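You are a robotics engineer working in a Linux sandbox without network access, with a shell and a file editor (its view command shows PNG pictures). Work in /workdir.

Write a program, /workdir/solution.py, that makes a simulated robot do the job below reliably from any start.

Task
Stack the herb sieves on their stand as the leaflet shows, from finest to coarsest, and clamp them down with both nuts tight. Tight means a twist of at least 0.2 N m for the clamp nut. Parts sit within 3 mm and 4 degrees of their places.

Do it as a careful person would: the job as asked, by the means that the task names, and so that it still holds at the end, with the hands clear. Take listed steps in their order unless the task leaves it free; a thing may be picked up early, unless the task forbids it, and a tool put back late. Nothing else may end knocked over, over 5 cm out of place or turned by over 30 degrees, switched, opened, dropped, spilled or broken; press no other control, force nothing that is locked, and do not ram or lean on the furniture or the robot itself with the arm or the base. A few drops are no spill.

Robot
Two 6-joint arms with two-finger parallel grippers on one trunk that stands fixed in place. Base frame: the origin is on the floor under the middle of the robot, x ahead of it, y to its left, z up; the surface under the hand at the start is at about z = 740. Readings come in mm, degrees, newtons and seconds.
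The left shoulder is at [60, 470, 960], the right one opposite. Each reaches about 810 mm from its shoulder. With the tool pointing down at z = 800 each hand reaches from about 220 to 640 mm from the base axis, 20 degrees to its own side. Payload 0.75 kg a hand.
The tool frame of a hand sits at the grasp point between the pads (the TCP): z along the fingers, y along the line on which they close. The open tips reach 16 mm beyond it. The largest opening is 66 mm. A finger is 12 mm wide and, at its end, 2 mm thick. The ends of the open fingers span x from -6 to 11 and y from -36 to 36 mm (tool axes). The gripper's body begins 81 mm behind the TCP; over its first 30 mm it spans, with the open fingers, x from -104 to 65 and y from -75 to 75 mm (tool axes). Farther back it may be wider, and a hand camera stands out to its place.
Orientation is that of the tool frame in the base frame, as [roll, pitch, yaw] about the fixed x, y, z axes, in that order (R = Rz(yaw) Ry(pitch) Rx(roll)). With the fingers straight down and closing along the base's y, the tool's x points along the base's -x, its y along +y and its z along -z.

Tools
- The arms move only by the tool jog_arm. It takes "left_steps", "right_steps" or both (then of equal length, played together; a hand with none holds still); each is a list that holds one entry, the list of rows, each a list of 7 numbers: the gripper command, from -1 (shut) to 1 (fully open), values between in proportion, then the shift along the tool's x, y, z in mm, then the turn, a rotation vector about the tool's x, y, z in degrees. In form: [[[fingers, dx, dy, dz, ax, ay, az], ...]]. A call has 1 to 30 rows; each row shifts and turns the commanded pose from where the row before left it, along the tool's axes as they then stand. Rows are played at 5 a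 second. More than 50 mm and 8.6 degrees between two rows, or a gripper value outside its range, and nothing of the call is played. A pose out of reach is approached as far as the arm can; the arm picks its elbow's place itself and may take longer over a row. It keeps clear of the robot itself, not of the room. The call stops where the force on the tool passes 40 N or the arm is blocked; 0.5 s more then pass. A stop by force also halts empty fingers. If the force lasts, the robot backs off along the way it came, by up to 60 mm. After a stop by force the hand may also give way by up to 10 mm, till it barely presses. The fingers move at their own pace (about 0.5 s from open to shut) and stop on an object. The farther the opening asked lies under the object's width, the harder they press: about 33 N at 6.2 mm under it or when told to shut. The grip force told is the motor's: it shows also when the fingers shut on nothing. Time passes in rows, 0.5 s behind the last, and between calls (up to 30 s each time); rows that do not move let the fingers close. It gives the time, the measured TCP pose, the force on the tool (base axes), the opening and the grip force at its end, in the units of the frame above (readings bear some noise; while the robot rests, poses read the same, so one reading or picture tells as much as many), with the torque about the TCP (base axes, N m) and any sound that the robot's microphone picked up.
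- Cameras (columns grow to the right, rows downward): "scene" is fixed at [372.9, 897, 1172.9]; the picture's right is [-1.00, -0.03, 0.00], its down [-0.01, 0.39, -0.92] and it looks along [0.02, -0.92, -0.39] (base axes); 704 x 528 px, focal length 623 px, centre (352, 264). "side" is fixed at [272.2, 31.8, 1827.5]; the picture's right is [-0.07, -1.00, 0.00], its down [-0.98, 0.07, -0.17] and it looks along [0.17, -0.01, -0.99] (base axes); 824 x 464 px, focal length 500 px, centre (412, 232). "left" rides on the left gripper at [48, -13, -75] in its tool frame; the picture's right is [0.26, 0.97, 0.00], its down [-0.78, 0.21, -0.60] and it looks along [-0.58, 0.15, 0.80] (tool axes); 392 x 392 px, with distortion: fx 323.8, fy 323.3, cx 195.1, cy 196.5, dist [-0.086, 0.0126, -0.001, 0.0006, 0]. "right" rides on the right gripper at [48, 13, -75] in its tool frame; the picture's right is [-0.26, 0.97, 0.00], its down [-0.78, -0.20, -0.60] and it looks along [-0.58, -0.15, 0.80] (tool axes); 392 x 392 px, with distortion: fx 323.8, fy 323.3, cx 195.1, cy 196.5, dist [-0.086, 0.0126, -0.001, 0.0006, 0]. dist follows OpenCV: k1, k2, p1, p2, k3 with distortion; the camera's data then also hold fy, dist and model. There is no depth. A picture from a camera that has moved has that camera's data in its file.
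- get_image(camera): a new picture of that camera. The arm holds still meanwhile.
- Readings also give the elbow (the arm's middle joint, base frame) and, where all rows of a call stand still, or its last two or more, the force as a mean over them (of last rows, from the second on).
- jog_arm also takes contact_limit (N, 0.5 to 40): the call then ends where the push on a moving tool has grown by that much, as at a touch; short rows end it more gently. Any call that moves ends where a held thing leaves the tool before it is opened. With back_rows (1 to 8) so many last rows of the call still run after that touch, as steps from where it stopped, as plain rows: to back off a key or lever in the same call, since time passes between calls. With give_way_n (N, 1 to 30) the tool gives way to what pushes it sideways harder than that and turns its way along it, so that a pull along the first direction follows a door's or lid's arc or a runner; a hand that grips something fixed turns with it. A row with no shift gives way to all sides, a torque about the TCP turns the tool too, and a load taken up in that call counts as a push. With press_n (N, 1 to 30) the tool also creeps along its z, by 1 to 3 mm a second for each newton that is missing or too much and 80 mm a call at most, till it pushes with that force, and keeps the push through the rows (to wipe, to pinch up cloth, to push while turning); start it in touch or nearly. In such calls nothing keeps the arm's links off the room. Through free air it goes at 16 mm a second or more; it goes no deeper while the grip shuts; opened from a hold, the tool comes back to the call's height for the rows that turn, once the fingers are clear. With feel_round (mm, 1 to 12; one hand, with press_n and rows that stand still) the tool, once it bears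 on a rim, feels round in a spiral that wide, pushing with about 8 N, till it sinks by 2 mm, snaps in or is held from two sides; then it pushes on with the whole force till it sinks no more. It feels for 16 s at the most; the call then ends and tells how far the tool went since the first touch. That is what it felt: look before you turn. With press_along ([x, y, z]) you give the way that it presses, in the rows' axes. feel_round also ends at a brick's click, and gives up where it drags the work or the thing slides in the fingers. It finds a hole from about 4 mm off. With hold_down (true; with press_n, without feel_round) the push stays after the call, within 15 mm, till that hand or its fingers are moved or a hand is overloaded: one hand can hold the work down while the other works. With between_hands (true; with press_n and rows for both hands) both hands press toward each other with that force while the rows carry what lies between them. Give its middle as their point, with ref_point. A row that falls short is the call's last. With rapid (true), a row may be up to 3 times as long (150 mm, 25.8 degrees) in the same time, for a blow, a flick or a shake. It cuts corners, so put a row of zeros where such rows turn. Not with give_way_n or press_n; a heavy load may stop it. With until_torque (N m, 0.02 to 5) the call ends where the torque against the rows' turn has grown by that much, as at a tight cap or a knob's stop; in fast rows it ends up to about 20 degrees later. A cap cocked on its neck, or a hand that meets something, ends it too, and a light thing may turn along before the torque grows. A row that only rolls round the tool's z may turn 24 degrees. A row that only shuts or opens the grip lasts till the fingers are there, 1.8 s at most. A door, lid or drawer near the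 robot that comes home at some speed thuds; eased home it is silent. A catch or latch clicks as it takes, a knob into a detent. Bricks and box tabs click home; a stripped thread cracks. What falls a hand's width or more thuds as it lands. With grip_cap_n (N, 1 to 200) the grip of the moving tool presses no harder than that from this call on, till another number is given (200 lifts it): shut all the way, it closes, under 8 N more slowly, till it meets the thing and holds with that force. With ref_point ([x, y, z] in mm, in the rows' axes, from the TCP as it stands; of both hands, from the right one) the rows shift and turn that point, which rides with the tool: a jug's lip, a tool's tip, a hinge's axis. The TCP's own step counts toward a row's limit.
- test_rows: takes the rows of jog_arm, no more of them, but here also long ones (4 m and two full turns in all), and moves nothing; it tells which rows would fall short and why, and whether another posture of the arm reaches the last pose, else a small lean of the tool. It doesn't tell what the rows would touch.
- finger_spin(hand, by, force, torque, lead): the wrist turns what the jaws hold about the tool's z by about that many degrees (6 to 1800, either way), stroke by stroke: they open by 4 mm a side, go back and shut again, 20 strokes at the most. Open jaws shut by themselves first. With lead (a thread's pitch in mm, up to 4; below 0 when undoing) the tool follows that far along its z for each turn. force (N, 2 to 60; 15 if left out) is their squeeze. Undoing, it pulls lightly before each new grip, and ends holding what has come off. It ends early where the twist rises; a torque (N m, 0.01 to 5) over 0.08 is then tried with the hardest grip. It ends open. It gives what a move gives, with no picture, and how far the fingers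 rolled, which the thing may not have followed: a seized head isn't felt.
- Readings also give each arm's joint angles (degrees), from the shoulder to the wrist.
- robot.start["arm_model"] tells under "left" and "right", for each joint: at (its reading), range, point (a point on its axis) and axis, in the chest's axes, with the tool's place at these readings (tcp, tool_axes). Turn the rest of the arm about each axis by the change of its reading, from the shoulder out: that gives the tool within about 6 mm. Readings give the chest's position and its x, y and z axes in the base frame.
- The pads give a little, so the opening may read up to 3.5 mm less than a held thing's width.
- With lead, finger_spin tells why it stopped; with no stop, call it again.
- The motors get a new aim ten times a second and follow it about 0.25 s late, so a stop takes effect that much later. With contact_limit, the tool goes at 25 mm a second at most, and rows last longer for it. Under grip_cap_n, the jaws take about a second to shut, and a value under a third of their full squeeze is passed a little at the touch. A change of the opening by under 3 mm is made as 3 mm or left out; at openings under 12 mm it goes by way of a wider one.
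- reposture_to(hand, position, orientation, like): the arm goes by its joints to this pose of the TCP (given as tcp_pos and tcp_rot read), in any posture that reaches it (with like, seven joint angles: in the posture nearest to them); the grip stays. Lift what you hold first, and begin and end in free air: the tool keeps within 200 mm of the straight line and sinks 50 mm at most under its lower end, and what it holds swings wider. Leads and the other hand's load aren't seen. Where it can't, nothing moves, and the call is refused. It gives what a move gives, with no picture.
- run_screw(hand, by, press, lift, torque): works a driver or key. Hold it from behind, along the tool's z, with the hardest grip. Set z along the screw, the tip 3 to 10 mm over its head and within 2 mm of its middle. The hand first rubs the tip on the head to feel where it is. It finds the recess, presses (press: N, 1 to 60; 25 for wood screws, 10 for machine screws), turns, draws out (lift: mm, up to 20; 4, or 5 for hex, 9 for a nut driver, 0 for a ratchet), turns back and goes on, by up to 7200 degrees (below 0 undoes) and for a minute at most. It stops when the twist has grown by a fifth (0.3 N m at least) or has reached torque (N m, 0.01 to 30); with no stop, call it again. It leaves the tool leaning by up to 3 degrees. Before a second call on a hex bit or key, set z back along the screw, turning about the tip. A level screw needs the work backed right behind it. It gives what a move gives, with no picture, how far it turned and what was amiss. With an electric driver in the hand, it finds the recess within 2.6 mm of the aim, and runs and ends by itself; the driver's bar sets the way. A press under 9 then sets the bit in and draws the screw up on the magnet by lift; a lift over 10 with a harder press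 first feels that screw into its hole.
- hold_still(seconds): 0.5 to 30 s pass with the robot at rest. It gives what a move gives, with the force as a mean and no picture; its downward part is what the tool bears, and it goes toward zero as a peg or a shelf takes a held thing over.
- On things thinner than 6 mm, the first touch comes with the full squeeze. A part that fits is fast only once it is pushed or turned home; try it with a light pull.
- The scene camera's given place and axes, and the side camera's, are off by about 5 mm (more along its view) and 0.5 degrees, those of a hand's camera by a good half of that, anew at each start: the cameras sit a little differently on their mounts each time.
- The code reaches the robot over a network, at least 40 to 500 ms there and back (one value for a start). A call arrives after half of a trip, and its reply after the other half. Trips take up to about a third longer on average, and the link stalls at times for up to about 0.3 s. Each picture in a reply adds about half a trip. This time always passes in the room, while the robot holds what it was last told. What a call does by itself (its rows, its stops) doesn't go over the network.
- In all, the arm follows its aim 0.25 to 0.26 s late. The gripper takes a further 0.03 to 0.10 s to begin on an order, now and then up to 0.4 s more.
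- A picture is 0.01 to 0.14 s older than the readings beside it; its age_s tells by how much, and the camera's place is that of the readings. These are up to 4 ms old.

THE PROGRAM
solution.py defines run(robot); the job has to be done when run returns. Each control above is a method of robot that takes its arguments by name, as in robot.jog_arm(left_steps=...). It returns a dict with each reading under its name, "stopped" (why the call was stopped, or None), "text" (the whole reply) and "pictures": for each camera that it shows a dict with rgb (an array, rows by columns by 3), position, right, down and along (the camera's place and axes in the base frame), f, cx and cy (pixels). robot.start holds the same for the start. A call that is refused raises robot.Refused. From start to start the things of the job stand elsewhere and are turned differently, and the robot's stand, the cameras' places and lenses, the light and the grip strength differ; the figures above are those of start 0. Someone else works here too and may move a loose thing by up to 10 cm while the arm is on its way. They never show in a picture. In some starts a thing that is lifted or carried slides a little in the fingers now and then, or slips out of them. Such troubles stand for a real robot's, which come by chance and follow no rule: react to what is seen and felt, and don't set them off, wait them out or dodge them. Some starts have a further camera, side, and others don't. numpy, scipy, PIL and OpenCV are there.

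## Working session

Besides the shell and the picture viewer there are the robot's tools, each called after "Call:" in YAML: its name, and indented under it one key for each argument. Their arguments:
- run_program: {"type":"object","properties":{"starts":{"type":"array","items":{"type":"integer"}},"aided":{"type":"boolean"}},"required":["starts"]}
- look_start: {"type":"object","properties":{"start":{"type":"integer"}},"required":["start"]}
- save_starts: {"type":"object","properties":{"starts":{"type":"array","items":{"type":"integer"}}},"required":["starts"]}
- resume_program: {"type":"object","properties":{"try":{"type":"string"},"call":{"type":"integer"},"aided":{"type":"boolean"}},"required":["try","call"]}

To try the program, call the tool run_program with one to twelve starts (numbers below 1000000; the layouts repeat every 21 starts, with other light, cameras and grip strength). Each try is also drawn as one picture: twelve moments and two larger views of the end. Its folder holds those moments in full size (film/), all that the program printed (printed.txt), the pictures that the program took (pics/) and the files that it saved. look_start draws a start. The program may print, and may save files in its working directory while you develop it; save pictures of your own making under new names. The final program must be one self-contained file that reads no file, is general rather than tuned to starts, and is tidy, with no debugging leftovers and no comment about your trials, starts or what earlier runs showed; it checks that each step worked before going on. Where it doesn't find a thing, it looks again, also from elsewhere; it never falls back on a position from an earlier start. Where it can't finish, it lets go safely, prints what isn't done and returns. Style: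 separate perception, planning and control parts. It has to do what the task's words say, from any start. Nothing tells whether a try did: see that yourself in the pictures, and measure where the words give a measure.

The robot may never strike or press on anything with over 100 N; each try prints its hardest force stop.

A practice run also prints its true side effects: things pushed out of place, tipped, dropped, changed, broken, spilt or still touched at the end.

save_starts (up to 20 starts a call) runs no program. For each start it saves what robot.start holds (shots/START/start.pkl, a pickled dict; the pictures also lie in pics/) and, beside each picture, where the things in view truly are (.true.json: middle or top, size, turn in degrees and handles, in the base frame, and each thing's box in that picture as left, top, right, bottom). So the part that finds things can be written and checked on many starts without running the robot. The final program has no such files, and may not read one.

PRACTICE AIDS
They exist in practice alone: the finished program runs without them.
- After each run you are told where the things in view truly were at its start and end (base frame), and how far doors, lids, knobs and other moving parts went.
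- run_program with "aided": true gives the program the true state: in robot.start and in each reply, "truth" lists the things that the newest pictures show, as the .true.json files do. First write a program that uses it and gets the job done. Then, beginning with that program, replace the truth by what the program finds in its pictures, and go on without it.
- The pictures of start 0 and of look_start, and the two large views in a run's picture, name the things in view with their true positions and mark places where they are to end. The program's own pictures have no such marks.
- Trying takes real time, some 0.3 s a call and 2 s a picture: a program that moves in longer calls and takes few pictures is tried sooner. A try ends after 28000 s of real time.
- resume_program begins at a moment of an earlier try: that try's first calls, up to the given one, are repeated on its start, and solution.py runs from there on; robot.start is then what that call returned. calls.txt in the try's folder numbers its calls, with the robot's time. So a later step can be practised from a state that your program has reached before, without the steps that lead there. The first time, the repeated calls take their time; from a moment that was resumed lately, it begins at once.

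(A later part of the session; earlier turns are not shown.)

```bash
cd /workdir && wc -l src/*.py && cat src/p0_head.py && cat dev/build.sh dev/wrap.py
```

```text
  123 src/p0_head.py
  640 src/p1_see.py
  504 src/p2_plan.py
  221 src/p3_control.py
  426 src/p4_job.py
 1914 total
"""Stack the herb sieves on their stand, finest first, and clamp them with the bar and both nuts.

The file has four parts: perception (finds things and calibrates the arms with the hand cameras),
planning (grips and collision-free paths), control (moves the soft arms) and the job itself.
Lengths are in mm and angles in degrees. Poses are 4x4 matrices in the base frame.
"""
import copy
import heapq
import itertools
import math

import cv2
import numpy as np
from scipy import ndimage

# ---------------------------------------------------------------------------------------------
# The things of the job. A part's frame is at the middle of its underside, z up, x along it.
# ---------------------------------------------------------------------------------------------

TABLE = 740.0
SIEVES = ("green", "red", "blue", "yellow", "purple", "orange")  # 0.5, 1, 2, 4, 6 and 8 mm mesh
STACK_ORDER, CLAMP = ("pan",) + SIEVES + ("lid",), ("bar", "nut")
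RING_RADIUS, RING_BORE, RING_HEIGHT, RIM_BEVEL = 39.0, 36.5, 26.0, 0.7  # the pan and the sieves
SKIRT_RADIUS, SKIRT_HEIGHT, SKIRT_BEVEL = 34.6, 7.0, 1.2
LID_EDGE, LID_TOP, KNOB_RADIUS, KNOB_TOP = 9.4, 10.0, 10.3, 27.0
BAR_LENGTH, BAR_WIDTH, BEAM_BOTTOM, BAR_TOP = 160.0, 24.0, 21.0, 31.4
NUT_RADIUS, NUT_HEIGHT, HOLE_RADIUS = 12.5, 18.0, 4.8
PLATE_LENGTH, PLATE_WIDTH, PLATE_BOTTOM, PLATE_TOP = 162.7, 108.4, 6.0, 17.8
SEAT_RADIUS, SEAT_TOP = 40.5, 26.0
ROD_OFFSET, ROD_RADIUS, ROD_TOP = 64.0, 4.0, 214.0
LEVELS = {kind: (RING_HEIGHT - SKIRT_HEIGHT) * (count + 1) for count, kind in enumerate(STACK_ORDER)}  # over the table
LEVELS["bar"] = LEVELS["lid"] + LID_TOP
LEVELS["nut"] = 200.0  # where it meets the thread

# The robot
SHOULDER = np.array([60.0, 470.0, 0.0])  # the left one, from the chest
UPPER_ARM, FOREARM, HAND, ELBOW_SET = 305.9, 300.0, 199.7, 11.3
FINGER_TIP, WIDE_OPEN = 16.0, 66.0

# ---------------------------------------------------------------------------------------------
# Geometry
# ---------------------------------------------------------------------------------------------


def pose(rotation=np.eye(3), place=(0, 0, 0)):
    matrix = np.eye(4)
    matrix[:3, :3], matrix[:3, 3] = rotation, place
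    return matrix


def shift(x=0.0, y=0.0, z=0.0):
    return pose(place=(x, y, z))


def turn(axis, angle):
    """Rotation about the x, y or z axis (0, 1, 2)."""
    c, s = math.cos(math.radians(angle)), math.sin(math.radians(angle))
    i, j = (axis + 1) % 3, (axis + 2) % 3
    matrix = np.eye(4)
    matrix[i, i], matrix[i, j], matrix[j, i], matrix[j, j] = c, -s, s, c
    return matrix


def nudge(step):
    """The pose that a shift and a rotation vector make."""
    return pose(cv2.Rodrigues(np.radians(np.asarray(step[3:], float)))[0], step[:3])


def rotation_vector(matrix):
    axis = np.array([matrix[2, 1] - matrix[1, 2], matrix[0, 2] - matrix[2, 0], matrix[1, 0] - matrix[0, 1]]) / 2
    sine = np.linalg.norm(axis)
    return axis * math.degrees(math.atan2(sine, (np.trace(matrix[:3, :3]) - 1) / 2)) / max(sine, 1e-12)


def inverse(matrix):
    return pose(matrix[:3, :3].T, -matrix[:3, :3].T @ matrix[:3, 3])


def transform(matrix, points):
    return np.asarray(points, float) @ matrix[:3, :3].T + matrix[:3, 3]


def difference(start, goal):
    """The shift and the rotation vector from one pose to another, in base axes."""
    return np.r_[goal[:3, 3] - start[:3, 3], rotation_vector(goal @ inverse(start))]


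def within(error, tolerances):
    return np.linalg.norm(error[:2] / tolerances[:2]) < 1 and (np.abs(error) < tolerances).all()


def standing(x, y, z=TABLE, yaw=0.0):
    return shift(x, y, z) @ turn(2, yaw)


def yaw_of(matrix):
    return math.degrees(math.atan2(matrix[1, 0], matrix[0, 0]))


def lean_of(matrix):
    return math.degrees(math.acos(min(1.0, matrix[2, 2])))


def bearing(vector):
    return math.degrees(math.atan2(vector[1], vector[0]))


def wrap(angle, period=360.0):
    return (angle + period / 2) % period - period / 2


def unit(vectors):
    return vectors / (np.linalg.norm(vectors, axis=-1, keepdims=True) + 1e-12)


def ramp(value, zero, one):
    return np.clip((value - zero) / (one - zero), 0, 1)


class Failure(Exception):
    """A step did not work."""


#!/bin/bash
# build.sh [extra files]: parts + extras + dev wrapper
cd /workdir; ( for f in src/p*.py "$@" dev/wrap.py; do cat $f; echo; done ) > solution.py


# ======================= development wrapper =======================
import sys as _sys, pickle as _pickle, traceback as _traceback, time as _time
class _Log:
    def __init__(s, robot): s.r=robot; s.start=robot.start; s.log=[('start',{},robot.start)]; s.Refused=robot.Refused; s.truth=None
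    def __getattr__(s,n):
        if n.startswith('__'): raise AttributeError(n)
        f=getattr(s.r,n)
        def g(**k):
            o=f(**k); s.log.append((n,k,o))
            if 'truth' in o and n=='get_image': s.truth=o['truth']
            return o
        return g
_run=run
def run(robot):
    global ROBOT
    np.set_printoptions(precision=1, suppress=True, linewidth=200)
    ROBOT=_Log(robot); t=_time.process_time()
    try: _run(ROBOT)
    except Exception: print(_traceback.format_exc()[-(200 if isinstance(_sys.exc_info()[1],Failure) else 900):])
    finally:
        _pickle.dump(ROBOT.log,open('log.pkl','wb'))
        print('calls',len(ROBOT.log)-1,'pics',sum(n=='get_image' for n,_,_ in ROBOT.log),'cpu',round(_time.process_time()-t))
_NAME={'pan':'catch pan','lid':'sieve lid','bar':'clamp bar','nut':'clamp nut','stand':'sieve stand',**{c:c+' sieve' for c in SIEVES}}
_MID={'pan':13,'lid':13.5,'bar':15.5,'nut':9,'stand':107,**{c:13 for c in SIEVES}}
def _true(kind,place):
    c=transform(place,[0,0,_MID[kind]]); T=[t for t in ROBOT.truth or [] if t['name']==_NAME[kind]]
    if not T: return None,None
    t=min(T,key=lambda t:np.linalg.norm(c-t['centre'])); return c-t['centre'],t
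def report(tag,kind,sightings,place,kind2=None,place2=None):
    e,t=_true(kind,place); line=f'  {tag} {kind} '+' '.join(f'{s.hits()}/{s.expected}' for s in sightings[:1])+f' all {sum(s.hits() for s in sightings)}/{sum(s.expected for s in sightings)}'
    if kind2:
        e2,t2=_true(kind2,place2); line+=f' rel {place[:3,3]-place2[:3,3]} lean {lean_of(inverse(place2)@place):.1f}'
        if t and t2: line+=f' | err {e-e2} tilt {t["tilt"]}'
    elif t: line+=f' | err {e} at {t["centre"]} tilt {t["tilt"]}'
    open('report.txt','a').write(f'{len(ROBOT.log)-1}'+line+'\n'); views=list({id(s.view.rgb):s.view for s in sightings}.values()); ims=[]
    for v in views:
        im=cv2.resize(v.rgb[...,::-1],None,fx=2,fy=2,interpolation=cv2.INTER_CUBIC)
        dot=lambda u,c:cv2.circle(im,tuple(int(x) for x in np.clip((u+.5)*2-.5,-1e4,1e4)*16),14,c,-1,cv2.LINE_AA,4)
        for s in sightings:
            if s.view.rgb is v.rgb:
                for _,uv,_,_ in s.outline():
                    for u in uv[s.view.shows(uv)] if len(uv) else []: dot(u,(255,255,0))
                for u in (s.edges if len(s.points) else []): dot(u,(255,0,255))
        ims.append(im)
    cv2.imwrite(f'r{len(ROBOT.log)-1:04d}_{tag}_{kind}.jpg',np.hstack(ims),[cv2.IMWRITE_JPEG_QUALITY,80])
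def _plain(o):
    if isinstance(o,np.ndarray): return {'__a':o.tolist()}
    return o
class _P(_pickle.Pickler):
    def persistent_id(s,o):
        if o is ROBOT: return 'robot'
        if isinstance(o,type) and globals().get(o.__name__) is o: return 'c:'+o.__name__
class _U(_pickle.Unpickler):
    def persistent_load(s,i): return ROBOT if i=='robot' else globals()[i[2:]]
def checkpoint(job):
    import io,zlib
    b=io.BytesIO(); _P(b,2).dump(job); open(f'cp{len(ROBOT.log)-1:04d}.bin','wb').write(zlib.compress(b.getvalue()))
    note('cp')
def note(*a):
    open('report.txt','a').write(f'{len(ROBOT.log)-1} # '+' '.join(map(str,a))+'\n')
    if a[0].strip()=='!': print(len(ROBOT.log)-1,*a)
def begin(robot):
    import io,zlib,base64
    if 'RESUME' in globals():
        return _U(io.BytesIO(zlib.decompress(base64.b64decode(RESUME)))).load()
    job=Job(robot); job.survey(); checkpoint(job)
    note('things',len(job.world.things),[a.model.offsets() for a in job.arms])
    return job
```

```bash
cd /workdir && cat src/p2_plan.py
```

```text
# ---------------------------------------------------------------------------------------------
# Planning: the arm's kinematics and shape
# ---------------------------------------------------------------------------------------------

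JOINT_AXES = (2, 1, 1, 0, 1, 0)
JOINT_LOW = np.array([-150.0, -60.0, 17.0, -120.0, 8.0, -165.0])
JOINT_HIGH = np.array([150.0, 69.7, 165.0, 120.0, 120.0, 165.0])
JOINT_SPARE = np.array([3.0, 0.6, 13.0, 8.0, 3.0, 8.0])  # what plans keep free for corrections
LINKS = [np.eye(4), np.eye(4),
         turn(1, ELBOW_SET) @ shift(z=UPPER_ARM) @ turn(1, -ELBOW_SET - 90), shift(x=FOREARM), np.eye(4), np.eye(4)]
FLANGE = turn(1, 90)
TOOL_DOWN = np.diag([-1.0, 1.0, -1.0, 1.0])
GAZE = unit(np.array([-0.42, 0.12, 0.9]))  # from the left camera through the gap between the open fingers


def tool_pose(place, heading, tilt):
    """The tool with its closing axis level. It points down, and by tilt outwards along heading."""
    return shift(*place) @ turn(2, heading) @ turn(1, -tilt) @ TOOL_DOWN


def joint_frames(shoulder, joints):
    frames = [shift(*shoulder)]
    for link, axis, angle in zip(LINKS, JOINT_AXES, joints):
        frames.append(frames[-1] @ link @ turn(axis, angle))
    return frames[1:]


def forward(shoulder, joints):
    return joint_frames(shoulder, joints)[-1] @ FLANGE @ shift(z=HAND)


def backward(shoulder, tool):
    """The joints that bring the tool to a pose, with elbow and wrist bent the usual way; None if too far."""
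    wrist = tool[:3, 3] - HAND * tool[:3, 2] - shoulder
    distance = np.linalg.norm(wrist)
    if not 60 < distance < UPPER_ARM + FOREARM - 0.5:
        return None
    at_shoulder = math.degrees(math.acos((UPPER_ARM ** 2 + distance ** 2 - FOREARM ** 2) / (2 * UPPER_ARM * distance)))
    at_elbow = math.degrees(math.acos((UPPER_ARM ** 2 + FOREARM ** 2 - distance ** 2) / (2 * UPPER_ARM * FOREARM)))
    swing = bearing(wrist)
    lift = math.degrees(math.acos(wrist[2] / distance)) - at_shoulder - ELBOW_SET
    bend = 180 - at_elbow + ELBOW_SET
    rest = (turn(2, swing) @ turn(1, lift + bend - 90)).T @ tool @ FLANGE.T
    return np.array([swing, lift, bend, bearing([-rest[2, 0], rest[1, 0]]),
                     math.degrees(math.acos(np.clip(rest[0, 0], -1, 1))), bearing([rest[0, 2], rest[0, 1]])])


def finger_balls(opening):
    """Balls (x, y, z, radius) that fill the fingers, in the tool's frame."""
    balls = []
    for z in (13.5, 8, 1, -8, -19, -32, -46, -58):
        front, back, thickness = finger_section(z)
        radius = min(thickness / 2, 14.0)
        balls += [(x, side * (opening / 2 + radius), z, radius + 0.5)
                  for x in (front + radius, back - radius) for side in (1, -1)]
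    return np.array(balls)


def body_balls(side):
    """Balls that fill the rest of the hand: the rail, both cameras and the wrist."""
    balls = [(x, y, -83, 18) for x in (-8, 8) for y in range(-60, 61, 20)]
    balls += [(x, y, -98, 13) for x in (-25, 25) for y in (-30, 0, 30)]
    balls += [(53, -13 * side, -80, 17), (32, -8 * side, -88, 10), (-50, 0, -128, 18), (-8, 0, -120, 35)]
    balls += [(-5, 0, -160, 43), (0, 0, -200, 43)] + [(x, y, z, 23) for x, z in ((-100, -118), (-78, -126)) for y in (-8, 8)]
    return np.array(balls, float)


def part_balls(kind):
    """Balls that fill a carried part, in its own frame."""
    if kind == "nut":
        return np.array([(0, 0, 9, 13.0)])
    if kind == "bar":
        return np.array([(x, 0, 25, 12.0) for x in range(-68, 69, 17)] + [(x, 0, 11, 12.0) for x in (-25, 25)])
    return np.c_[circle(RING_RADIUS - 12, 12.0, 12)[0], np.full(12, 13.0)]


def moved_balls(matrix, balls):
    return np.c_[transform(matrix, balls[:, :3]), balls[:, 3]]


class Kinematics:
    """One arm's true geometry: the nominal one with the errors that the calibration finds."""

    def __init__(self, side, chest, mount):
        self.side, self.nominal_shoulder = side, chest + SHOULDER * [1, side, 1]
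        self.base = Slack(20, 10, 10, 0, 0, 0)
        self.zeros = [Slack(0, 0, 0, *np.eye(3)[axis] * spread) for axis, spread in zip(JOINT_AXES, (1, 0.7, 0.7, 4, 4, 4))]
        self.mount = [Slack(2.5, 2.5, 2.5, 0.3, 0.3, 0.3), mount]
        self.body = body_balls(side)

    def slacks(self):
        return [self.base, *self.zeros, self.mount[0]]

    def shoulder(self):
        return self.nominal_shoulder + self.base.value[:3]

    def offsets(self):
        return np.array([zero.value[3 + axis] for zero, axis in zip(self.zeros, JOINT_AXES)])

    def chain(self, read_joints, read_tool, play):
        """The chain to the tool for one reading. Play is the slack that the calibration leaves in that posture."""
        chain = [shift(*self.nominal_shoulder), self.base]
        for link, axis, angle, zero in zip(LINKS, JOINT_AXES, read_joints, self.zeros):
            chain += [link @ turn(axis, angle), zero]
        finer = inverse(forward(self.nominal_shoulder, read_joints)) @ read_tool
        return chain + [FLANGE, play, shift(z=HAND) @ finer]

    def tool(self, joints):
        return forward(self.shoulder(), joints)

    def solve(self, tool, spare=0.0):
        """The true joints for a tool pose, or None where they would come within spare of their limits."""
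        joints = backward(self.shoulder(), tool)
        if joints is None:
            return None
        read = joints - self.offsets()
        return joints if (read > JOINT_LOW + spare).all() and (read < JOINT_HIGH - spare).all() else None

    def balls(self, joints, opening, load=None):
        """The balls of the fingers with their load (balls in the tool's frame), and those of the hand and arm."""
        frames = joint_frames(self.shoulder(), joints)
        tool = frames[-1] @ FLANGE @ shift(z=HAND)
        shoulder, elbow, wrist = (frames[k][:3, 3] for k in (1, 2, 3))
        limbs = [(*(wrist + (elbow - wrist) * t), 44 if t < 0.4 else 34) for t in np.linspace(0.15, 1, 7)]
        limbs += [(*(elbow + (shoulder - elbow) * t), 34) for t in (0.15, 0.3, 0.45, 0.6)]
        fingers = finger_balls(opening) if load is None else np.vstack([finger_balls(opening), load])
        return moved_balls(tool, fingers), np.vstack([moved_balls(tool, self.body), limbs])

    def gazing(self, target, distance, heading, tilt):
        """The tool pose from which the hand's camera sees a point between the fingers."""
        tool = tool_pose((0, 0, 0), heading, tilt)
        ahead = compose(self.mount)[:3, 3] + GAZE * [1, self.side, 1] * distance
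        return shift(*(target - transform(tool, ahead))) @ tool


# ---------------------------------------------------------------------------------------------
# Planning: what stands in the way, and paths round it
# ---------------------------------------------------------------------------------------------

CELL = 10.0
GRID = np.stack(np.meshgrid(np.arange(150, 1000, CELL), np.arange(-900, 900, CELL), indexing="ij"), -1)
PLATFORM_FRONT, PLATFORM_DROP = 195.0, 122.0  # the robot's platform, from the base axis and under the shoulders
OPEN_GROUND = 430.0  # nothing tall stands nearer to the robot than this
TALL = 280.0


def cell_of(places):
    cells = np.round((np.asarray(places)[..., :2] - GRID[0, 0]) / CELL).astype(int)
    return tuple(np.moveaxis(np.clip(cells, 0, np.array(GRID.shape[:2]) - 1), -1, 0))


class Thing:
    def __init__(self, kind, place):
        self.kind, self.place = kind, place
        self.seat, self.lost = None, False  # the seat is its pose on the stand, once it is there

    def posts(self):
        """Upright cylinders (x, y, radius, top) that cover the thing."""
        if self.kind == "bar":
            posts = [(x, 0, 15, BAR_TOP) for x in range(-70, 71, 14)]
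        elif self.kind == "stand":
            posts = [(x, y, 26, PLATE_TOP + 5) for x in (-62, -21, 21, 62) for y in (-35, 0, 35)]
            posts += [(0, 0, SEAT_RADIUS, SEAT_TOP)] + [(x, 0, ROD_RADIUS, ROD_TOP) for x in (-ROD_OFFSET, ROD_OFFSET)]
        elif self.kind == "lid":
            posts = [(0, 0, RING_RADIUS, LID_TOP), (0, 0, KNOB_RADIUS, KNOB_TOP)]
        else:
            posts = [(0, 0, NUT_RADIUS, NUT_HEIGHT) if self.kind == "nut" else (0, 0, RING_RADIUS, RING_HEIGHT)]
        posts = np.array(posts, float)
        return np.c_[transform(level(self.place), posts[:, :3] * [1, 1, 0])[:, :2], posts[:, 2], posts[:, 3] + self.place[2, 3]]


def posts_of(things):
    return np.vstack([thing.posts() for thing in things] + [[(-1e4, 0, 1, 0)]])


def gap_to_posts(balls, posts):
    aside = np.hypot(balls[:, None, 0] - posts[:, 0], balls[:, None, 1] - posts[:, 1]) - posts[:, 2]
    above = balls[:, None, 2] - posts[:, 3]
    return (np.where((aside > 0) & (above > 0), np.hypot(aside, above), np.maximum(aside, above)) - balls[:, None, 3]).min()


def gap_between(balls, others):
    return (np.linalg.norm(balls[:, None, :3] - others[:, :3], axis=2) - balls[:, None, 3] - others[:, 3]).min()


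class World:
    """The things found so far, and which of the table is known to be clear."""

    def __init__(self):
        self.things = []
        self.to_edge = np.zeros(GRID.shape[:2])
        self.to_tall = OPEN_GROUND - GRID[..., 0]
        self.tall_top = TABLE + ROD_TOP
        self.keep_clear = []  # where the stand is to pass

    def one(self, kind):
        return next((thing for thing in self.things if thing.kind == kind), None)

    def stack(self):
        """The things on the stand, from the top down."""
        return sorted((thing for thing in self.things if thing.seat is not None), key=lambda thing: -thing.seat[2, 3])

    def place_stand(self, place):
        self.one("stand").place = level(place)
        for thing in self.stack():
            thing.place = level(place) @ thing.seat

    def with_stand_at(self, place):
        """The world as it will be once the stand is at another place."""
        later = copy.copy(self)
        later.things = [copy.copy(thing) if thing.kind == "stand" or thing.seat is not None else thing for thing in self.things]
        later.place_stand(place)
        return later

    def map_table(self, views):
        """Takes for table what was seen as wood or lies by a known thing. The rest may be tall, like the leaflet."""
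        floor = np.dstack([GRID, np.full(GRID.shape[:2], TABLE)])
        clear = np.zeros(GRID.shape[:2], bool)
        for view in views:
            pixels, ahead = view.pixels(floor), transform(inverse(compose(view.chain)), floor)[..., 2] > 50
            clear |= ahead & view.shows(pixels) & (sample(cv2.blur(view.map("wood"), (5, 5)), pixels) > 0.7)
        for x, y, radius, _ in posts_of(self.things):
            clear |= np.hypot(GRID[..., 0] - x, GRID[..., 1] - y) < radius + 15
        unknown = ndimage.binary_opening(np.pad(~clear, 4, constant_values=True), np.ones((7, 7)))[4:-4, 4:-4]
        self.to_edge = ndimage.distance_transform_edt(~unknown) * CELL
        tall = unknown & (GRID[..., 0] > OPEN_GROUND)
        self.to_tall = (ndimage.distance_transform_edt(~tall) - ndimage.distance_transform_edt(tall)) * CELL
        self.tall_top = TABLE + TALL

    def free_spots(self, radius, without=()):
        """Places on the table with this much room round them."""
        posts = posts_of([thing for thing in self.things + self.keep_clear if thing not in without])
        room = (np.linalg.norm(GRID[:, :, None] - posts[:, :2], axis=3) - posts[:, 2]).min(2)
        return GRID[(np.minimum(room, self.to_edge - CELL) > radius) & (GRID[..., 0] > PLATFORM_FRONT + radius + 30)]


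class Space:
    """The room that one arm has: the world and the other arm, less the things that its fingers are to touch."""

    def __init__(self, world, model, others, opening, load=None, touching=None, carried=None):
        self.world, self.model, self.others, self.opening, self.load = world, model, others, opening, load
        things = [thing for thing in world.things if thing is not carried]
        self.posts = posts_of(things)
        rods = self.posts[self.posts[:, 2] == ROD_RADIUS]
        self.finger_posts = np.vstack([posts_of([thing for thing in things if thing not in (touching or ())]), rods])
        self.touches_table = touching is not None

    def gap(self, joints, loaded=True):
        """The least distance of the arm from anything."""
        fingers, body = self.model.balls(joints, self.opening, self.load if loaded else None)
        balls = np.vstack([fingers, body])
        low = body if self.touches_table else balls
        platform = np.maximum(balls[:, 0] - PLATFORM_FRONT, balls[:, 2] - self.model.nominal_shoulder[2] + PLATFORM_DROP)
        tall = np.maximum(self.world.to_tall[cell_of(balls)], balls[:, 2] - self.world.tall_top)
        gaps = [gap_to_posts(fingers, self.finger_posts), gap_to_posts(body, self.posts), (low[:, 2] - low[:, 3]).min() - TABLE,
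                (np.minimum(platform - 10, tall) - balls[:, 3]).min()]
        if self.others is not None:
            gaps.append(gap_between(balls, self.others) - 15)
        return min(gaps)

    def cost(self, tools, least=4.0):
        """How awkward a series of tool poses is; infinite if one is out of reach or too near to something.

        At the first pose the load is where it belongs, and may touch.
        """
        postures = [self.model.solve(tool, JOINT_SPARE) for tool in tools]
        if any(joints is None for joints in postures):
            return math.inf
        gap = math.inf
        for joints in postures:
            gap = min(gap, self.gap(joints, loaded=joints is not postures[0]))
            if gap < least:
                return math.inf
        _, lift, bend, roll, pitch, spin = postures[0]
        strain = np.array([1.8 * ramp(lift, 61, 69), 2.2 * ramp(bend, 62, 30), ramp(pitch, 35, 11), roll / 90, spin / 170])
        return strain @ strain + 3 * ramp(gap, 24, 0) ** 2

    def travel(self, start, end):
        """About how far the hand moves between two postures."""
        return float(np.linalg.norm((end - start) * [9, 8, 6, 2.5, 3.5, 2]))

    def route(self, start, goal, margin=22.0):
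        """The postures to pass on a clear way from start to goal."""
        ends = [(joints, self.gap(joints) - 2) for joints in (start, goal)]

        def clear(a, b):
            for t in np.linspace(0, 1, int(self.travel(a, b) / 18) + 2)[1:]:
                joints = a + (b - a) * t
                if self.gap(joints) < min(margin, *(gap + 0.12 * self.travel(end, joints) for end, gap in ends)):
                    return False
            return True

        if clear(start, goal):
            return [goal]
        nodes = [start, goal] + self.detours(start, goal)
        reached, edges = {}, [(0.0, 0.0, 0, 0)]
        while edges:
            _, length, node, before = heapq.heappop(edges)
            if node in reached or (node and not clear(nodes[before], nodes[node])):
                continue
            reached[node] = reached[before] + [nodes[node]] if node else []
            if node == 1:
                return reached[node]
            for other, joints in enumerate(nodes):
                total = length + self.travel(nodes[node], joints) + 40
                if other not in reached:
                    heapq.heappush(edges, (total + self.travel(joints, goal), total, other, node))
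        if margin > 10:
            return self.route(start, goal, margin / 2)
        raise Failure("there is no clear way for the arm")

    def detours(self, start, goal):
        """Postures above and behind the start, the goal and the middle of the way."""
        postures = []
        for joints in (start, goal, (start + goal) / 2):
            tool = self.model.tool(joints)
            inward = unit((self.model.shoulder() - tool[:3, 3]) * [1, 1, 0])
            for way, back, up in itertools.product((inward, [-1, 0, 0]), (0, 60, 150), (0, 40, 100, 180, 270)):
                posture = self.model.solve(shift(*np.multiply(way, back)) @ shift(z=up) @ tool)
                if posture is not None and (back or (up and way is inward)) and self.gap(posture) > 10:
                    postures.append(posture)
        return postures


# ---------------------------------------------------------------------------------------------
# Planning: grips
# ---------------------------------------------------------------------------------------------

GRASPS = {  # height of the fingertips, the part's top, the gripped width and the opening to come with
    "ring": (12.0, RING_HEIGHT, RING_RADIUS - RING_BORE, 22.0),
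    "lid": (LID_TOP + 3.5, KNOB_TOP, 2 * KNOB_RADIUS, 42.0),
    "bar": (BEAM_BOTTOM - 4, BAR_TOP, BAR_WIDTH, 46.0),
    "nut": (5.0, NUT_HEIGHT, 2 * NUT_RADIUS, 46.0)}
TILTS = (0, 10, 20, 28, 35, 41, 46, 51, 56)
LIFT = 50.0
UPWARD = [(0, 0, 22, 0), (0, 0, LIFT, 0)]
ENTRIES = {"bar": ROD_TOP - LEVELS["bar"] - BEAM_BOTTOM, "nut": ROD_TOP - LEVELS["nut"]}  # how far they slide down the rods
AWKWARD = 4.5  # a move that costs more is worth a change of hands


class Grip:
    """How a hand holds a kind of part: the tool's tilt, and for a ring the side whose wall is pinched."""

    def __init__(self, kind, tilt, side):
        self.kind, self.tilt, self.side = kind, tilt, side
        floor, top, self.width, self.opening = GRASPS.get(kind, GRASPS["ring"])
        tool = tool_pose((0, 0, 0), 0, tilt)
        z = np.linspace(FINGER_TIP, -30, 47)
        edges = transform(tool, np.vstack([np.c_[x, 0 * z, z] for x in finger_section(z)[:2]]))
        lowest = edges[edges[:, 2].argmin()]
        patch = edges[edges[:, 2] < lowest[2] + top - floor, 0]
        ahead = (patch.min() + patch.max()) / 2 if side else (lowest[0] - 2) * ramp(tilt, 0, 30)
        self.tool = shift(-ahead, -side * (RING_RADIUS + RING_BORE) / 2, floor - lowest[2]) @ tool

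    def at(self, place, heading):
        """The tool's pose on a part that stands at a place."""
        return level(place, place[2, 3]) @ turn(2, heading - yaw_of(place)) @ self.tool

    def load(self):
        return moved_balls(inverse(self.tool), part_balls(self.kind))

    def headings(self, model, place):
        if self.kind == "bar":
            return [yaw_of(place), yaw_of(place) + 180]
        return bearing(place[:3, 3] - model.shoulder()) + np.arange(-72, 73, 8)

    def best(self, space, place, way):
        """The least awkward heading at a place, as (cost, tool pose). The way holds the steps off that pose."""
        tools = [self.at(place, heading) for heading in self.headings(space.model, place)]
        options = [(space.cost([tool] + [off(tool, step) for step in way]), tool) for tool in tools]
        return min(options, key=lambda option: option[0])

    def way_down(self):
        """The way to a part on the table. It begins where the hand's camera sees all of the part."""
        return UPWARD + [(0, 0, LIFT, 0.9 * self.tilt)]


def grips_for(kind):
    return [Grip(kind, tilt, side) for tilt in TILTS for side in ((0,) if kind in GRASPS else (1, -1))]


def off(tool, step):
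    """A tool pose after a step: a shift in base axes, and a way back against its heading."""
    x, y, z, back = step
    return shift(x - back * tool[1, 1], y + back * tool[0, 1], z) @ tool


def way_in(kind, stand):
    """The steps off its seat that a part passes. The round parts come in between the rods, the others over them."""
    if kind in CLAMP:
        return [(0, 0, ENTRIES[kind] + up, 0) for up in (13, 32)]
    x, y, _ = stand[:3, 1] * -np.sign(stand[0, 1])
    return [(0, 0, 22, 0), (55 * x, 55 * y, 25, 0), (110 * x, 110 * y, 30, 0)]


class Move:
    """A plan to take a part from where it stands to a place: the arm, its grip and the tool's pose at both ends."""

    def __init__(self, cost, arm, grip, pick, drop, way):
        self.cost, self.arm, self.grip, self.pick, self.drop, self.way = cost, arm, grip, pick, drop, way

    def waypoints(self):
        return [off(self.drop, step) for step in self.way]


def plan_move(world, arms, thing, place, way, onto=()):
    """The easiest way to take a thing to a place with one grip. Its cost is infinite if there is none."""
    moves = [Move(math.inf, *[None] * 5)]
    for arm, grip in itertools.product(arms, grips_for(thing.kind)):
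        cost, pick = grip.best(Space(world, arm.model, None, grip.opening, touching=[thing]), thing.place, grip.way_down())
        if cost < math.inf:
            space = Space(world, arm.model, None, grip.opening, grip.load(), touching=onto, carried=thing)
            more, drop = grip.best(space, place, way)
            moves.append(Move(cost + more + (grip.tilt / 60) ** 2, arm, grip, pick, drop, way))
    return min(moves, key=lambda move: move.cost)


def plan_mounting(world, arms, thing, seat):
    stand = world.one("stand")
    return plan_move(world, arms, thing, stand.place @ seat, way_in(thing.kind, stand.place), world.stack() + [stand])


def spots_for(world, thing, near, count=14):
    """Free spots on the table for a thing, some way apart, the nearest to a point first."""
    posts = thing.posts()
    spots = world.free_spots(np.hypot(*(posts[:, :2] - thing.place[:2, 3]).T).max() + posts[0, 2] + 16, [thing])
    chosen = []
    for spot in spots[np.argsort(np.linalg.norm(spots - near, axis=1))]:
        if len(chosen) < count and all(math.dist(spot, other) > 45 for other in chosen):
            chosen.append(spot)
    return chosen


def plan_spot(space, thing, grip, tool):
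    """The nearest place where a held thing can be stood on the table."""
    for spot in spots_for(space.world, thing, tool[:2, 3] - [100, 0], 30):
        place = standing(*spot, yaw=yaw_of(tool @ inverse(grip.tool)))
        if grip.best(space, place, UPWARD)[0] < AWKWARD:
            return place
    raise Failure(f"there is no room to set the {thing.kind} down")


def plan_relay(world, later, arms, thing, seat, limit=math.inf):
    """A move to a free spot from which a thing will later be easy to mount; None if all cost more than the limit."""
    here, best, target = thing.place, None, later.one("stand").place @ seat
    for spot in spots_for(world, thing, [400.0, (target[1, 3] + (thing.kind in CLAMP) * here[1, 3]) / 2]):
        for yaw in (90, 45, 135, 0) if thing.kind == "bar" else (0,):
            thing.place = between = standing(*spot, yaw=yaw)
            onward = plan_mounting(later, arms, thing, seat).cost
            thing.place = here
            move = plan_move(world, arms, thing, between, UPWARD) if onward < limit else None
            if move and move.cost + onward < limit:
                best, limit = move, move.cost + onward
                if limit < AWKWARD:
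                    return best
    return best


# ---------------------------------------------------------------------------------------------
# Planning: hands on the rods
# ---------------------------------------------------------------------------------------------

STATION = (375.0, 0.0)  # here each hand reaches the top of its own rod from straight above
ROD_OPENING, ROD_WAY = 28.0, (0, 0, 0, 55)


def own_rod(arm, stand):
    """The foot of the rod on an arm's side, in the stand's frame."""
    return shift(x=ROD_OFFSET * arm.model.side * np.sign(stand[1, 0]))


def plan_rod_grip(world, arm, places):
    """The tool's pose in the stand's frame that best holds the arm's own rod at all these places of the stand."""
    stand = world.one("stand").place
    grips = [own_rod(arm, stand) @ tool_pose((0, 0, height), -heading * arm.model.side - yaw_of(stand), tilt) @ shift(-2.5, 0, -6)
             for height, tilt in ((70, 60), (85, 62), (85, 70), (105, 70)) for heading in range(30, 111, 10)]
    costs = np.array([grip[2, 3] / 100 for grip in grips])
    for place in places:
        later = world.with_stand_at(place)
        space = Space(later, arm.model, None, ROD_OPENING, touching=[thing for thing in later.stack() if thing.kind in CLAMP])
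        costs += [space.cost([place @ grip, off(place @ grip, ROD_WAY)]) for grip in grips]
    if costs.min() == math.inf:
        raise Failure(f"the {arm.name} hand cannot get at its rod")
    return grips[costs.argmin()]


def track(start, goal, count=8):
    """The places that the stand passes on its way over the table."""
    step = difference(start, goal)
    return [standing(*(start[:2, 3] + step[:2] * t), yaw=yaw_of(start) + step[5] * t) for t in np.linspace(0, 1, count)]


def in_the_way(world, thing):
    mine, posts = thing.posts(), posts_of(world.keep_clear)
    return (np.linalg.norm(mine[:, None, :2] - posts[:, :2], axis=2) - mine[:, None, 2] - posts[:, 2]).min() < 10


def plan_gaze(space, target, distance, tilts, swings=range(-60, 61, 15)):
    """The easiest tool pose from which the hand's camera sees a point, or None. Swings are off the arm's own line."""
    ahead = bearing(target - space.model.shoulder())
    tools = [space.model.gazing(target, distance, ahead + swing * space.model.side, tilt) for swing in swings for tilt in tilts]
    costs = [space.cost([tool], least=20.0) for tool in tools]
    return tools[int(np.argmin(costs))] if min(costs) < math.inf else None
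```

```bash
cd /workdir && cat src/p3_control.py
```

```text
# ---------------------------------------------------------------------------------------------
# Control: moving the soft arms
# ---------------------------------------------------------------------------------------------

FAST, STEADY, SLOW = 34.0, 14.0, 6.0  # mm in a row
ROW_TURN, ROWS_IN_CALL = 7.0, 30
SHUT = 0.0


def read_pose(reply, name):
    roll, pitch, yaw = reply[f"{name}_tcp_rot"]
    return shift(*reply[f"{name}_tcp_pos"]) @ turn(2, yaw) @ turn(1, pitch) @ turn(0, roll)


def camera_pose(picture):
    u, _, v = np.linalg.svd(np.array([picture["right"], picture["down"], picture["along"]], float).T)
    return pose(u @ v, picture["position"])


class Friction:
    """How far the command must lead each joint: a bias, and a width in the direction of motion. A Kalman filter."""

    def __init__(self):
        self.state = np.array([(0, 0.2), (-0.4, 0.75), (-0.1, 0.35), (0, 0.15), (0, 0.15), (0, 0.25)])
        self.covariance = np.array([np.diag([0.5, 0.25 * width]) ** 2 for width in self.state[:, 1]])

    def lead(self, directions):
        return self.state[:, 0] + directions * self.state[:, 1]

    def forget(self, drift):
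        self.covariance[:, 0, 0] += drift ** 2
        self.covariance[:, 1, 1] += (0.1 * drift) ** 2

    def learn(self, lead, directions):
        for joint in np.flatnonzero(np.abs(directions) == 1):
            seen, covariance = np.array([1, directions[joint]]), self.covariance[joint]
            gain = covariance @ seen / (seen @ covariance @ seen + 0.06 ** 2)
            self.state[joint] += gain * (lead[joint] - seen @ self.state[joint])
            self.covariance[joint] = covariance - np.outer(gain, seen @ covariance)
        self.state[:, 1] = np.clip(self.state[:, 1], 0.03, 1.5)


class Arm:
    """One arm's readings and the pose last commanded. Postures and poses given to it are true ones, not read ones."""

    def __init__(self, name, start):
        mount = inverse(read_pose(start, name)) @ camera_pose(start["pictures"][name])
        self.name, self.friction = name, Friction()
        self.model = Kinematics(1 if name == "left" else -1, np.array(start["chest position"], float), mount)
        self.note(start)
        self.command, self.asked_opening, self.directions = self.read_tool, WIDE_OPEN, np.zeros(6)
        self.wood, self.play = None, None

    def note(self, reply):
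        self.read_tool, self.opening = read_pose(reply, self.name), reply[f"{self.name}_opening"]
        self.read_joints = backward(self.model.nominal_shoulder, self.read_tool)
        if self.read_joints is None:
            side = self.model.side
            self.read_joints = np.delete(reply[f"{self.name}_joint angles"], 2) * [-side, 1, 1, -side, 1, -side]

    def joints(self):
        return self.read_joints + self.model.offsets()

    def tool(self):
        return self.model.tool(self.joints())

    def balls(self):
        return np.vstack(self.model.balls(self.joints(), self.opening))

    def finger_hulls(self):
        return [transform(self.tool(), finger_hull(self.opening, side)) for side in (1, -1)]

    def chain(self, read_tool):
        """The chain to the tool. Pictures taken while the arm stays put share one play."""
        self.play = self.play or Slack(0.7, 0.7, 0.7, 0.16, 0.16, 0.16)
        return self.model.chain(self.read_joints, read_tool, self.play)

    def row(self, step=(0,) * 6):
        return [2 * self.asked_opening / WIDE_OPEN - 1, *map(float, step)]

    def rows(self, postures):
        """The rows that take the arm through these postures, each joint's command leading it by its friction."""
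        rows, before, self.play = [], self.joints(), None
        for joints in postures:
            self.directions, before = np.clip((joints - before) / 0.02, -1, 1), joints
            asked = forward(self.model.nominal_shoulder, joints - self.model.offsets() + self.friction.lead(self.directions))
            step = inverse(self.command) @ asked
            parts = 1 + int(max(np.linalg.norm(step[:3, 3]) / 49, np.linalg.norm(rotation_vector(step)) / 8.5))
            for left in range(parts, 0, -1):
                step = inverse(self.command) @ asked
                step = np.r_[step[:3, 3], rotation_vector(step)] / left
                rows.append(self.row(step))
                self.command = self.command @ nudge(step)
        return rows

    def learn(self, travel):
        """After a move in free air, compares the command with the reading."""
        asked = backward(self.model.nominal_shoulder, self.command)
        self.friction.forget(0.04 + min(0.5, 0.01 * travel))
        if asked is None or np.abs(asked - self.read_joints - self.friction.lead(self.directions)).max() > 3.0:
            self.restart(self.directions)
        else:
            self.friction.learn(asked - self.read_joints, self.directions)

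    def restart(self, directions=0.0):
        """Takes the command from the reading, where the robot has not kept the one that it was given."""
        self.command = forward(self.model.nominal_shoulder, self.read_joints + self.friction.lead(directions))
        self.friction.forget(0.5)

    def line(self, goal):
        """The postures along a straight line from the present pose."""
        start = self.tool()
        step = difference(start, goal)
        postures = []
        for t in np.linspace(0, 1, int(np.linalg.norm(step[:3]) / 10) + 2)[1:]:
            tool = nudge(np.r_[0, 0, 0, step[3:] * t]) @ start
            tool[:3, 3] = start[:3, 3] + step[:3] * t
            postures.append(self.model.solve(tool))
            if postures[-1] is None:
                raise Failure(f"the {self.name} arm cannot reach far enough")
        return postures

    def correction(self, error, point, tolerances):
        """The joint step that best removes a small error at a point that rides on the tool.

        No joint stops just where it should, so only those are moved that are worth that risk.
        """
        joints, here = self.joints(), self.tool() @ point
        levers = np.array([difference(here, self.model.tool(joints + step) @ point) for step in np.eye(6) * 0.1]).T
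        levers, error = 10 * levers / tolerances[:, None], error / tolerances
        risks = (levers ** 2).sum(0) * (0.05 + 0.12 * self.friction.state[:, 1]) ** 2
        options = []
        for chosen in list(itertools.product((0, 1), repeat=6))[1:]:
            some = levers * chosen
            step = np.linalg.solve(some.T @ some + 0.02 * np.eye(6), some.T @ error)
            options.append((((some @ step - error) ** 2).sum() + risks @ chosen, step))
        return min(options, key=lambda option: option[0])[1]


def paced(paths, speed):
    """For each arm one posture per row along its path, all in step and with a gentle start and end."""
    fine, lengths = {}, {}
    for arm, postures in paths.items():
        corners = [arm.joints(), *postures]
        pieces = np.linspace(0, 1, max(1, 12 // len(postures)) + 1)[1:]
        fine[arm] = np.array([corners[0]] + [a + (b - a) * t for a, b in zip(corners, corners[1:]) for t in pieces])
        tools = [arm.model.tool(joints) for joints in fine[arm]]
        steps = np.array([difference(a, b) for a, b in zip(tools, tools[1:])])
        rows = np.maximum(np.linalg.norm(steps[:, :3], axis=1) / speed, np.linalg.norm(steps[:, 3:], axis=1) / min(ROW_TURN, speed / 2))
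        lengths[arm] = np.r_[0, np.cumsum(rows + 1e-6)]
    count = math.ceil(max(length[-1] for length in lengths.values())) + 2
    pace = np.minimum(np.minimum(np.arange(count) + 0.5, count - np.arange(count) - 0.5), 2)
    shares = np.cumsum(pace) / pace.sum()
    return {arm: np.array([np.interp(shares * lengths[arm][-1], lengths[arm], joint) for joint in fine[arm].T]).T for arm in paths}


class Rig:
    """Both arms and their cameras."""

    def __init__(self, robot):
        self.robot = robot
        self.arms = [Arm(name, robot.start) for name in ("left", "right")]

    def other(self, arm):
        return self.arms[arm is self.arms[0]]

    def call(self, tool, **arguments):
        reply = getattr(self.robot, tool)(**arguments)
        for arm in self.arms:
            arm.note(reply)
        return reply

    def play(self, rows):
        """Plays each arm's rows. A stop by force is a failure."""
        count = max(map(len, rows.values()))
        rows = {arm: own + [arm.row()] * (count - len(own)) for arm, own in rows.items()}
        for first in range(0, count, ROWS_IN_CALL):
            reply = self.call("jog_arm", **{f"{arm.name}_steps": [own[first:first + ROWS_IN_CALL]] for arm, own in rows.items()})
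            if reply["stopped"]:
                for arm in rows:
                    arm.restart()
                raise Failure(f"a move was stopped: {reply['stopped']}")

    def step(self, postures, free=True):
        """Goes through one posture per row. Free says that the hands end up touching nothing."""
        starts = {arm: arm.joints() for arm in postures}
        self.play({arm: arm.rows(own) + [arm.row()] for arm, own in postures.items()})
        if free:
            for arm, start in starts.items():
                arm.learn(np.abs(arm.joints() - start).max())

    def move(self, paths, speed=FAST, free=True):
        self.step(paced(paths, speed), free)

    def slide(self, arm, goal, speed=STEADY, free=True):
        self.move({arm: arm.line(goal)}, speed, free)

    def settle(self, arm, goal, point, tolerances, tries=8):
        """Works the tool onto a goal, till a point that rides on it is within the tolerances (shift and turn)."""
        for left in range(tries, -1, -1):
            error = difference(arm.tool() @ point, goal @ point)
            if within(error, tolerances):
                return True
            if left:
                self.step({arm: [arm.joints() + arm.correction(error, point, np.array(tolerances, float))]})
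        return False

    def set_fingers(self, arms, opening):
        for arm in arms:
            arm.asked_opening = opening
        self.play({arm: [arm.row()] * 2 for arm in arms})

    def picture(self, arm):
        """A picture from a hand's camera, with the chain that leads to that hand and the fingers' opening."""
        picture = self.robot.get_image(camera=arm.name)["pictures"][arm.name]
        return picture, arm.chain(camera_pose(picture) @ inverse(arm.model.mount[1])), arm.opening

    def view(self, arm, taken=None):
        picture, hand, opening = taken or self.picture(arm)
        return View(picture, arm.wood, hand, arm.model.mount, opening)
```

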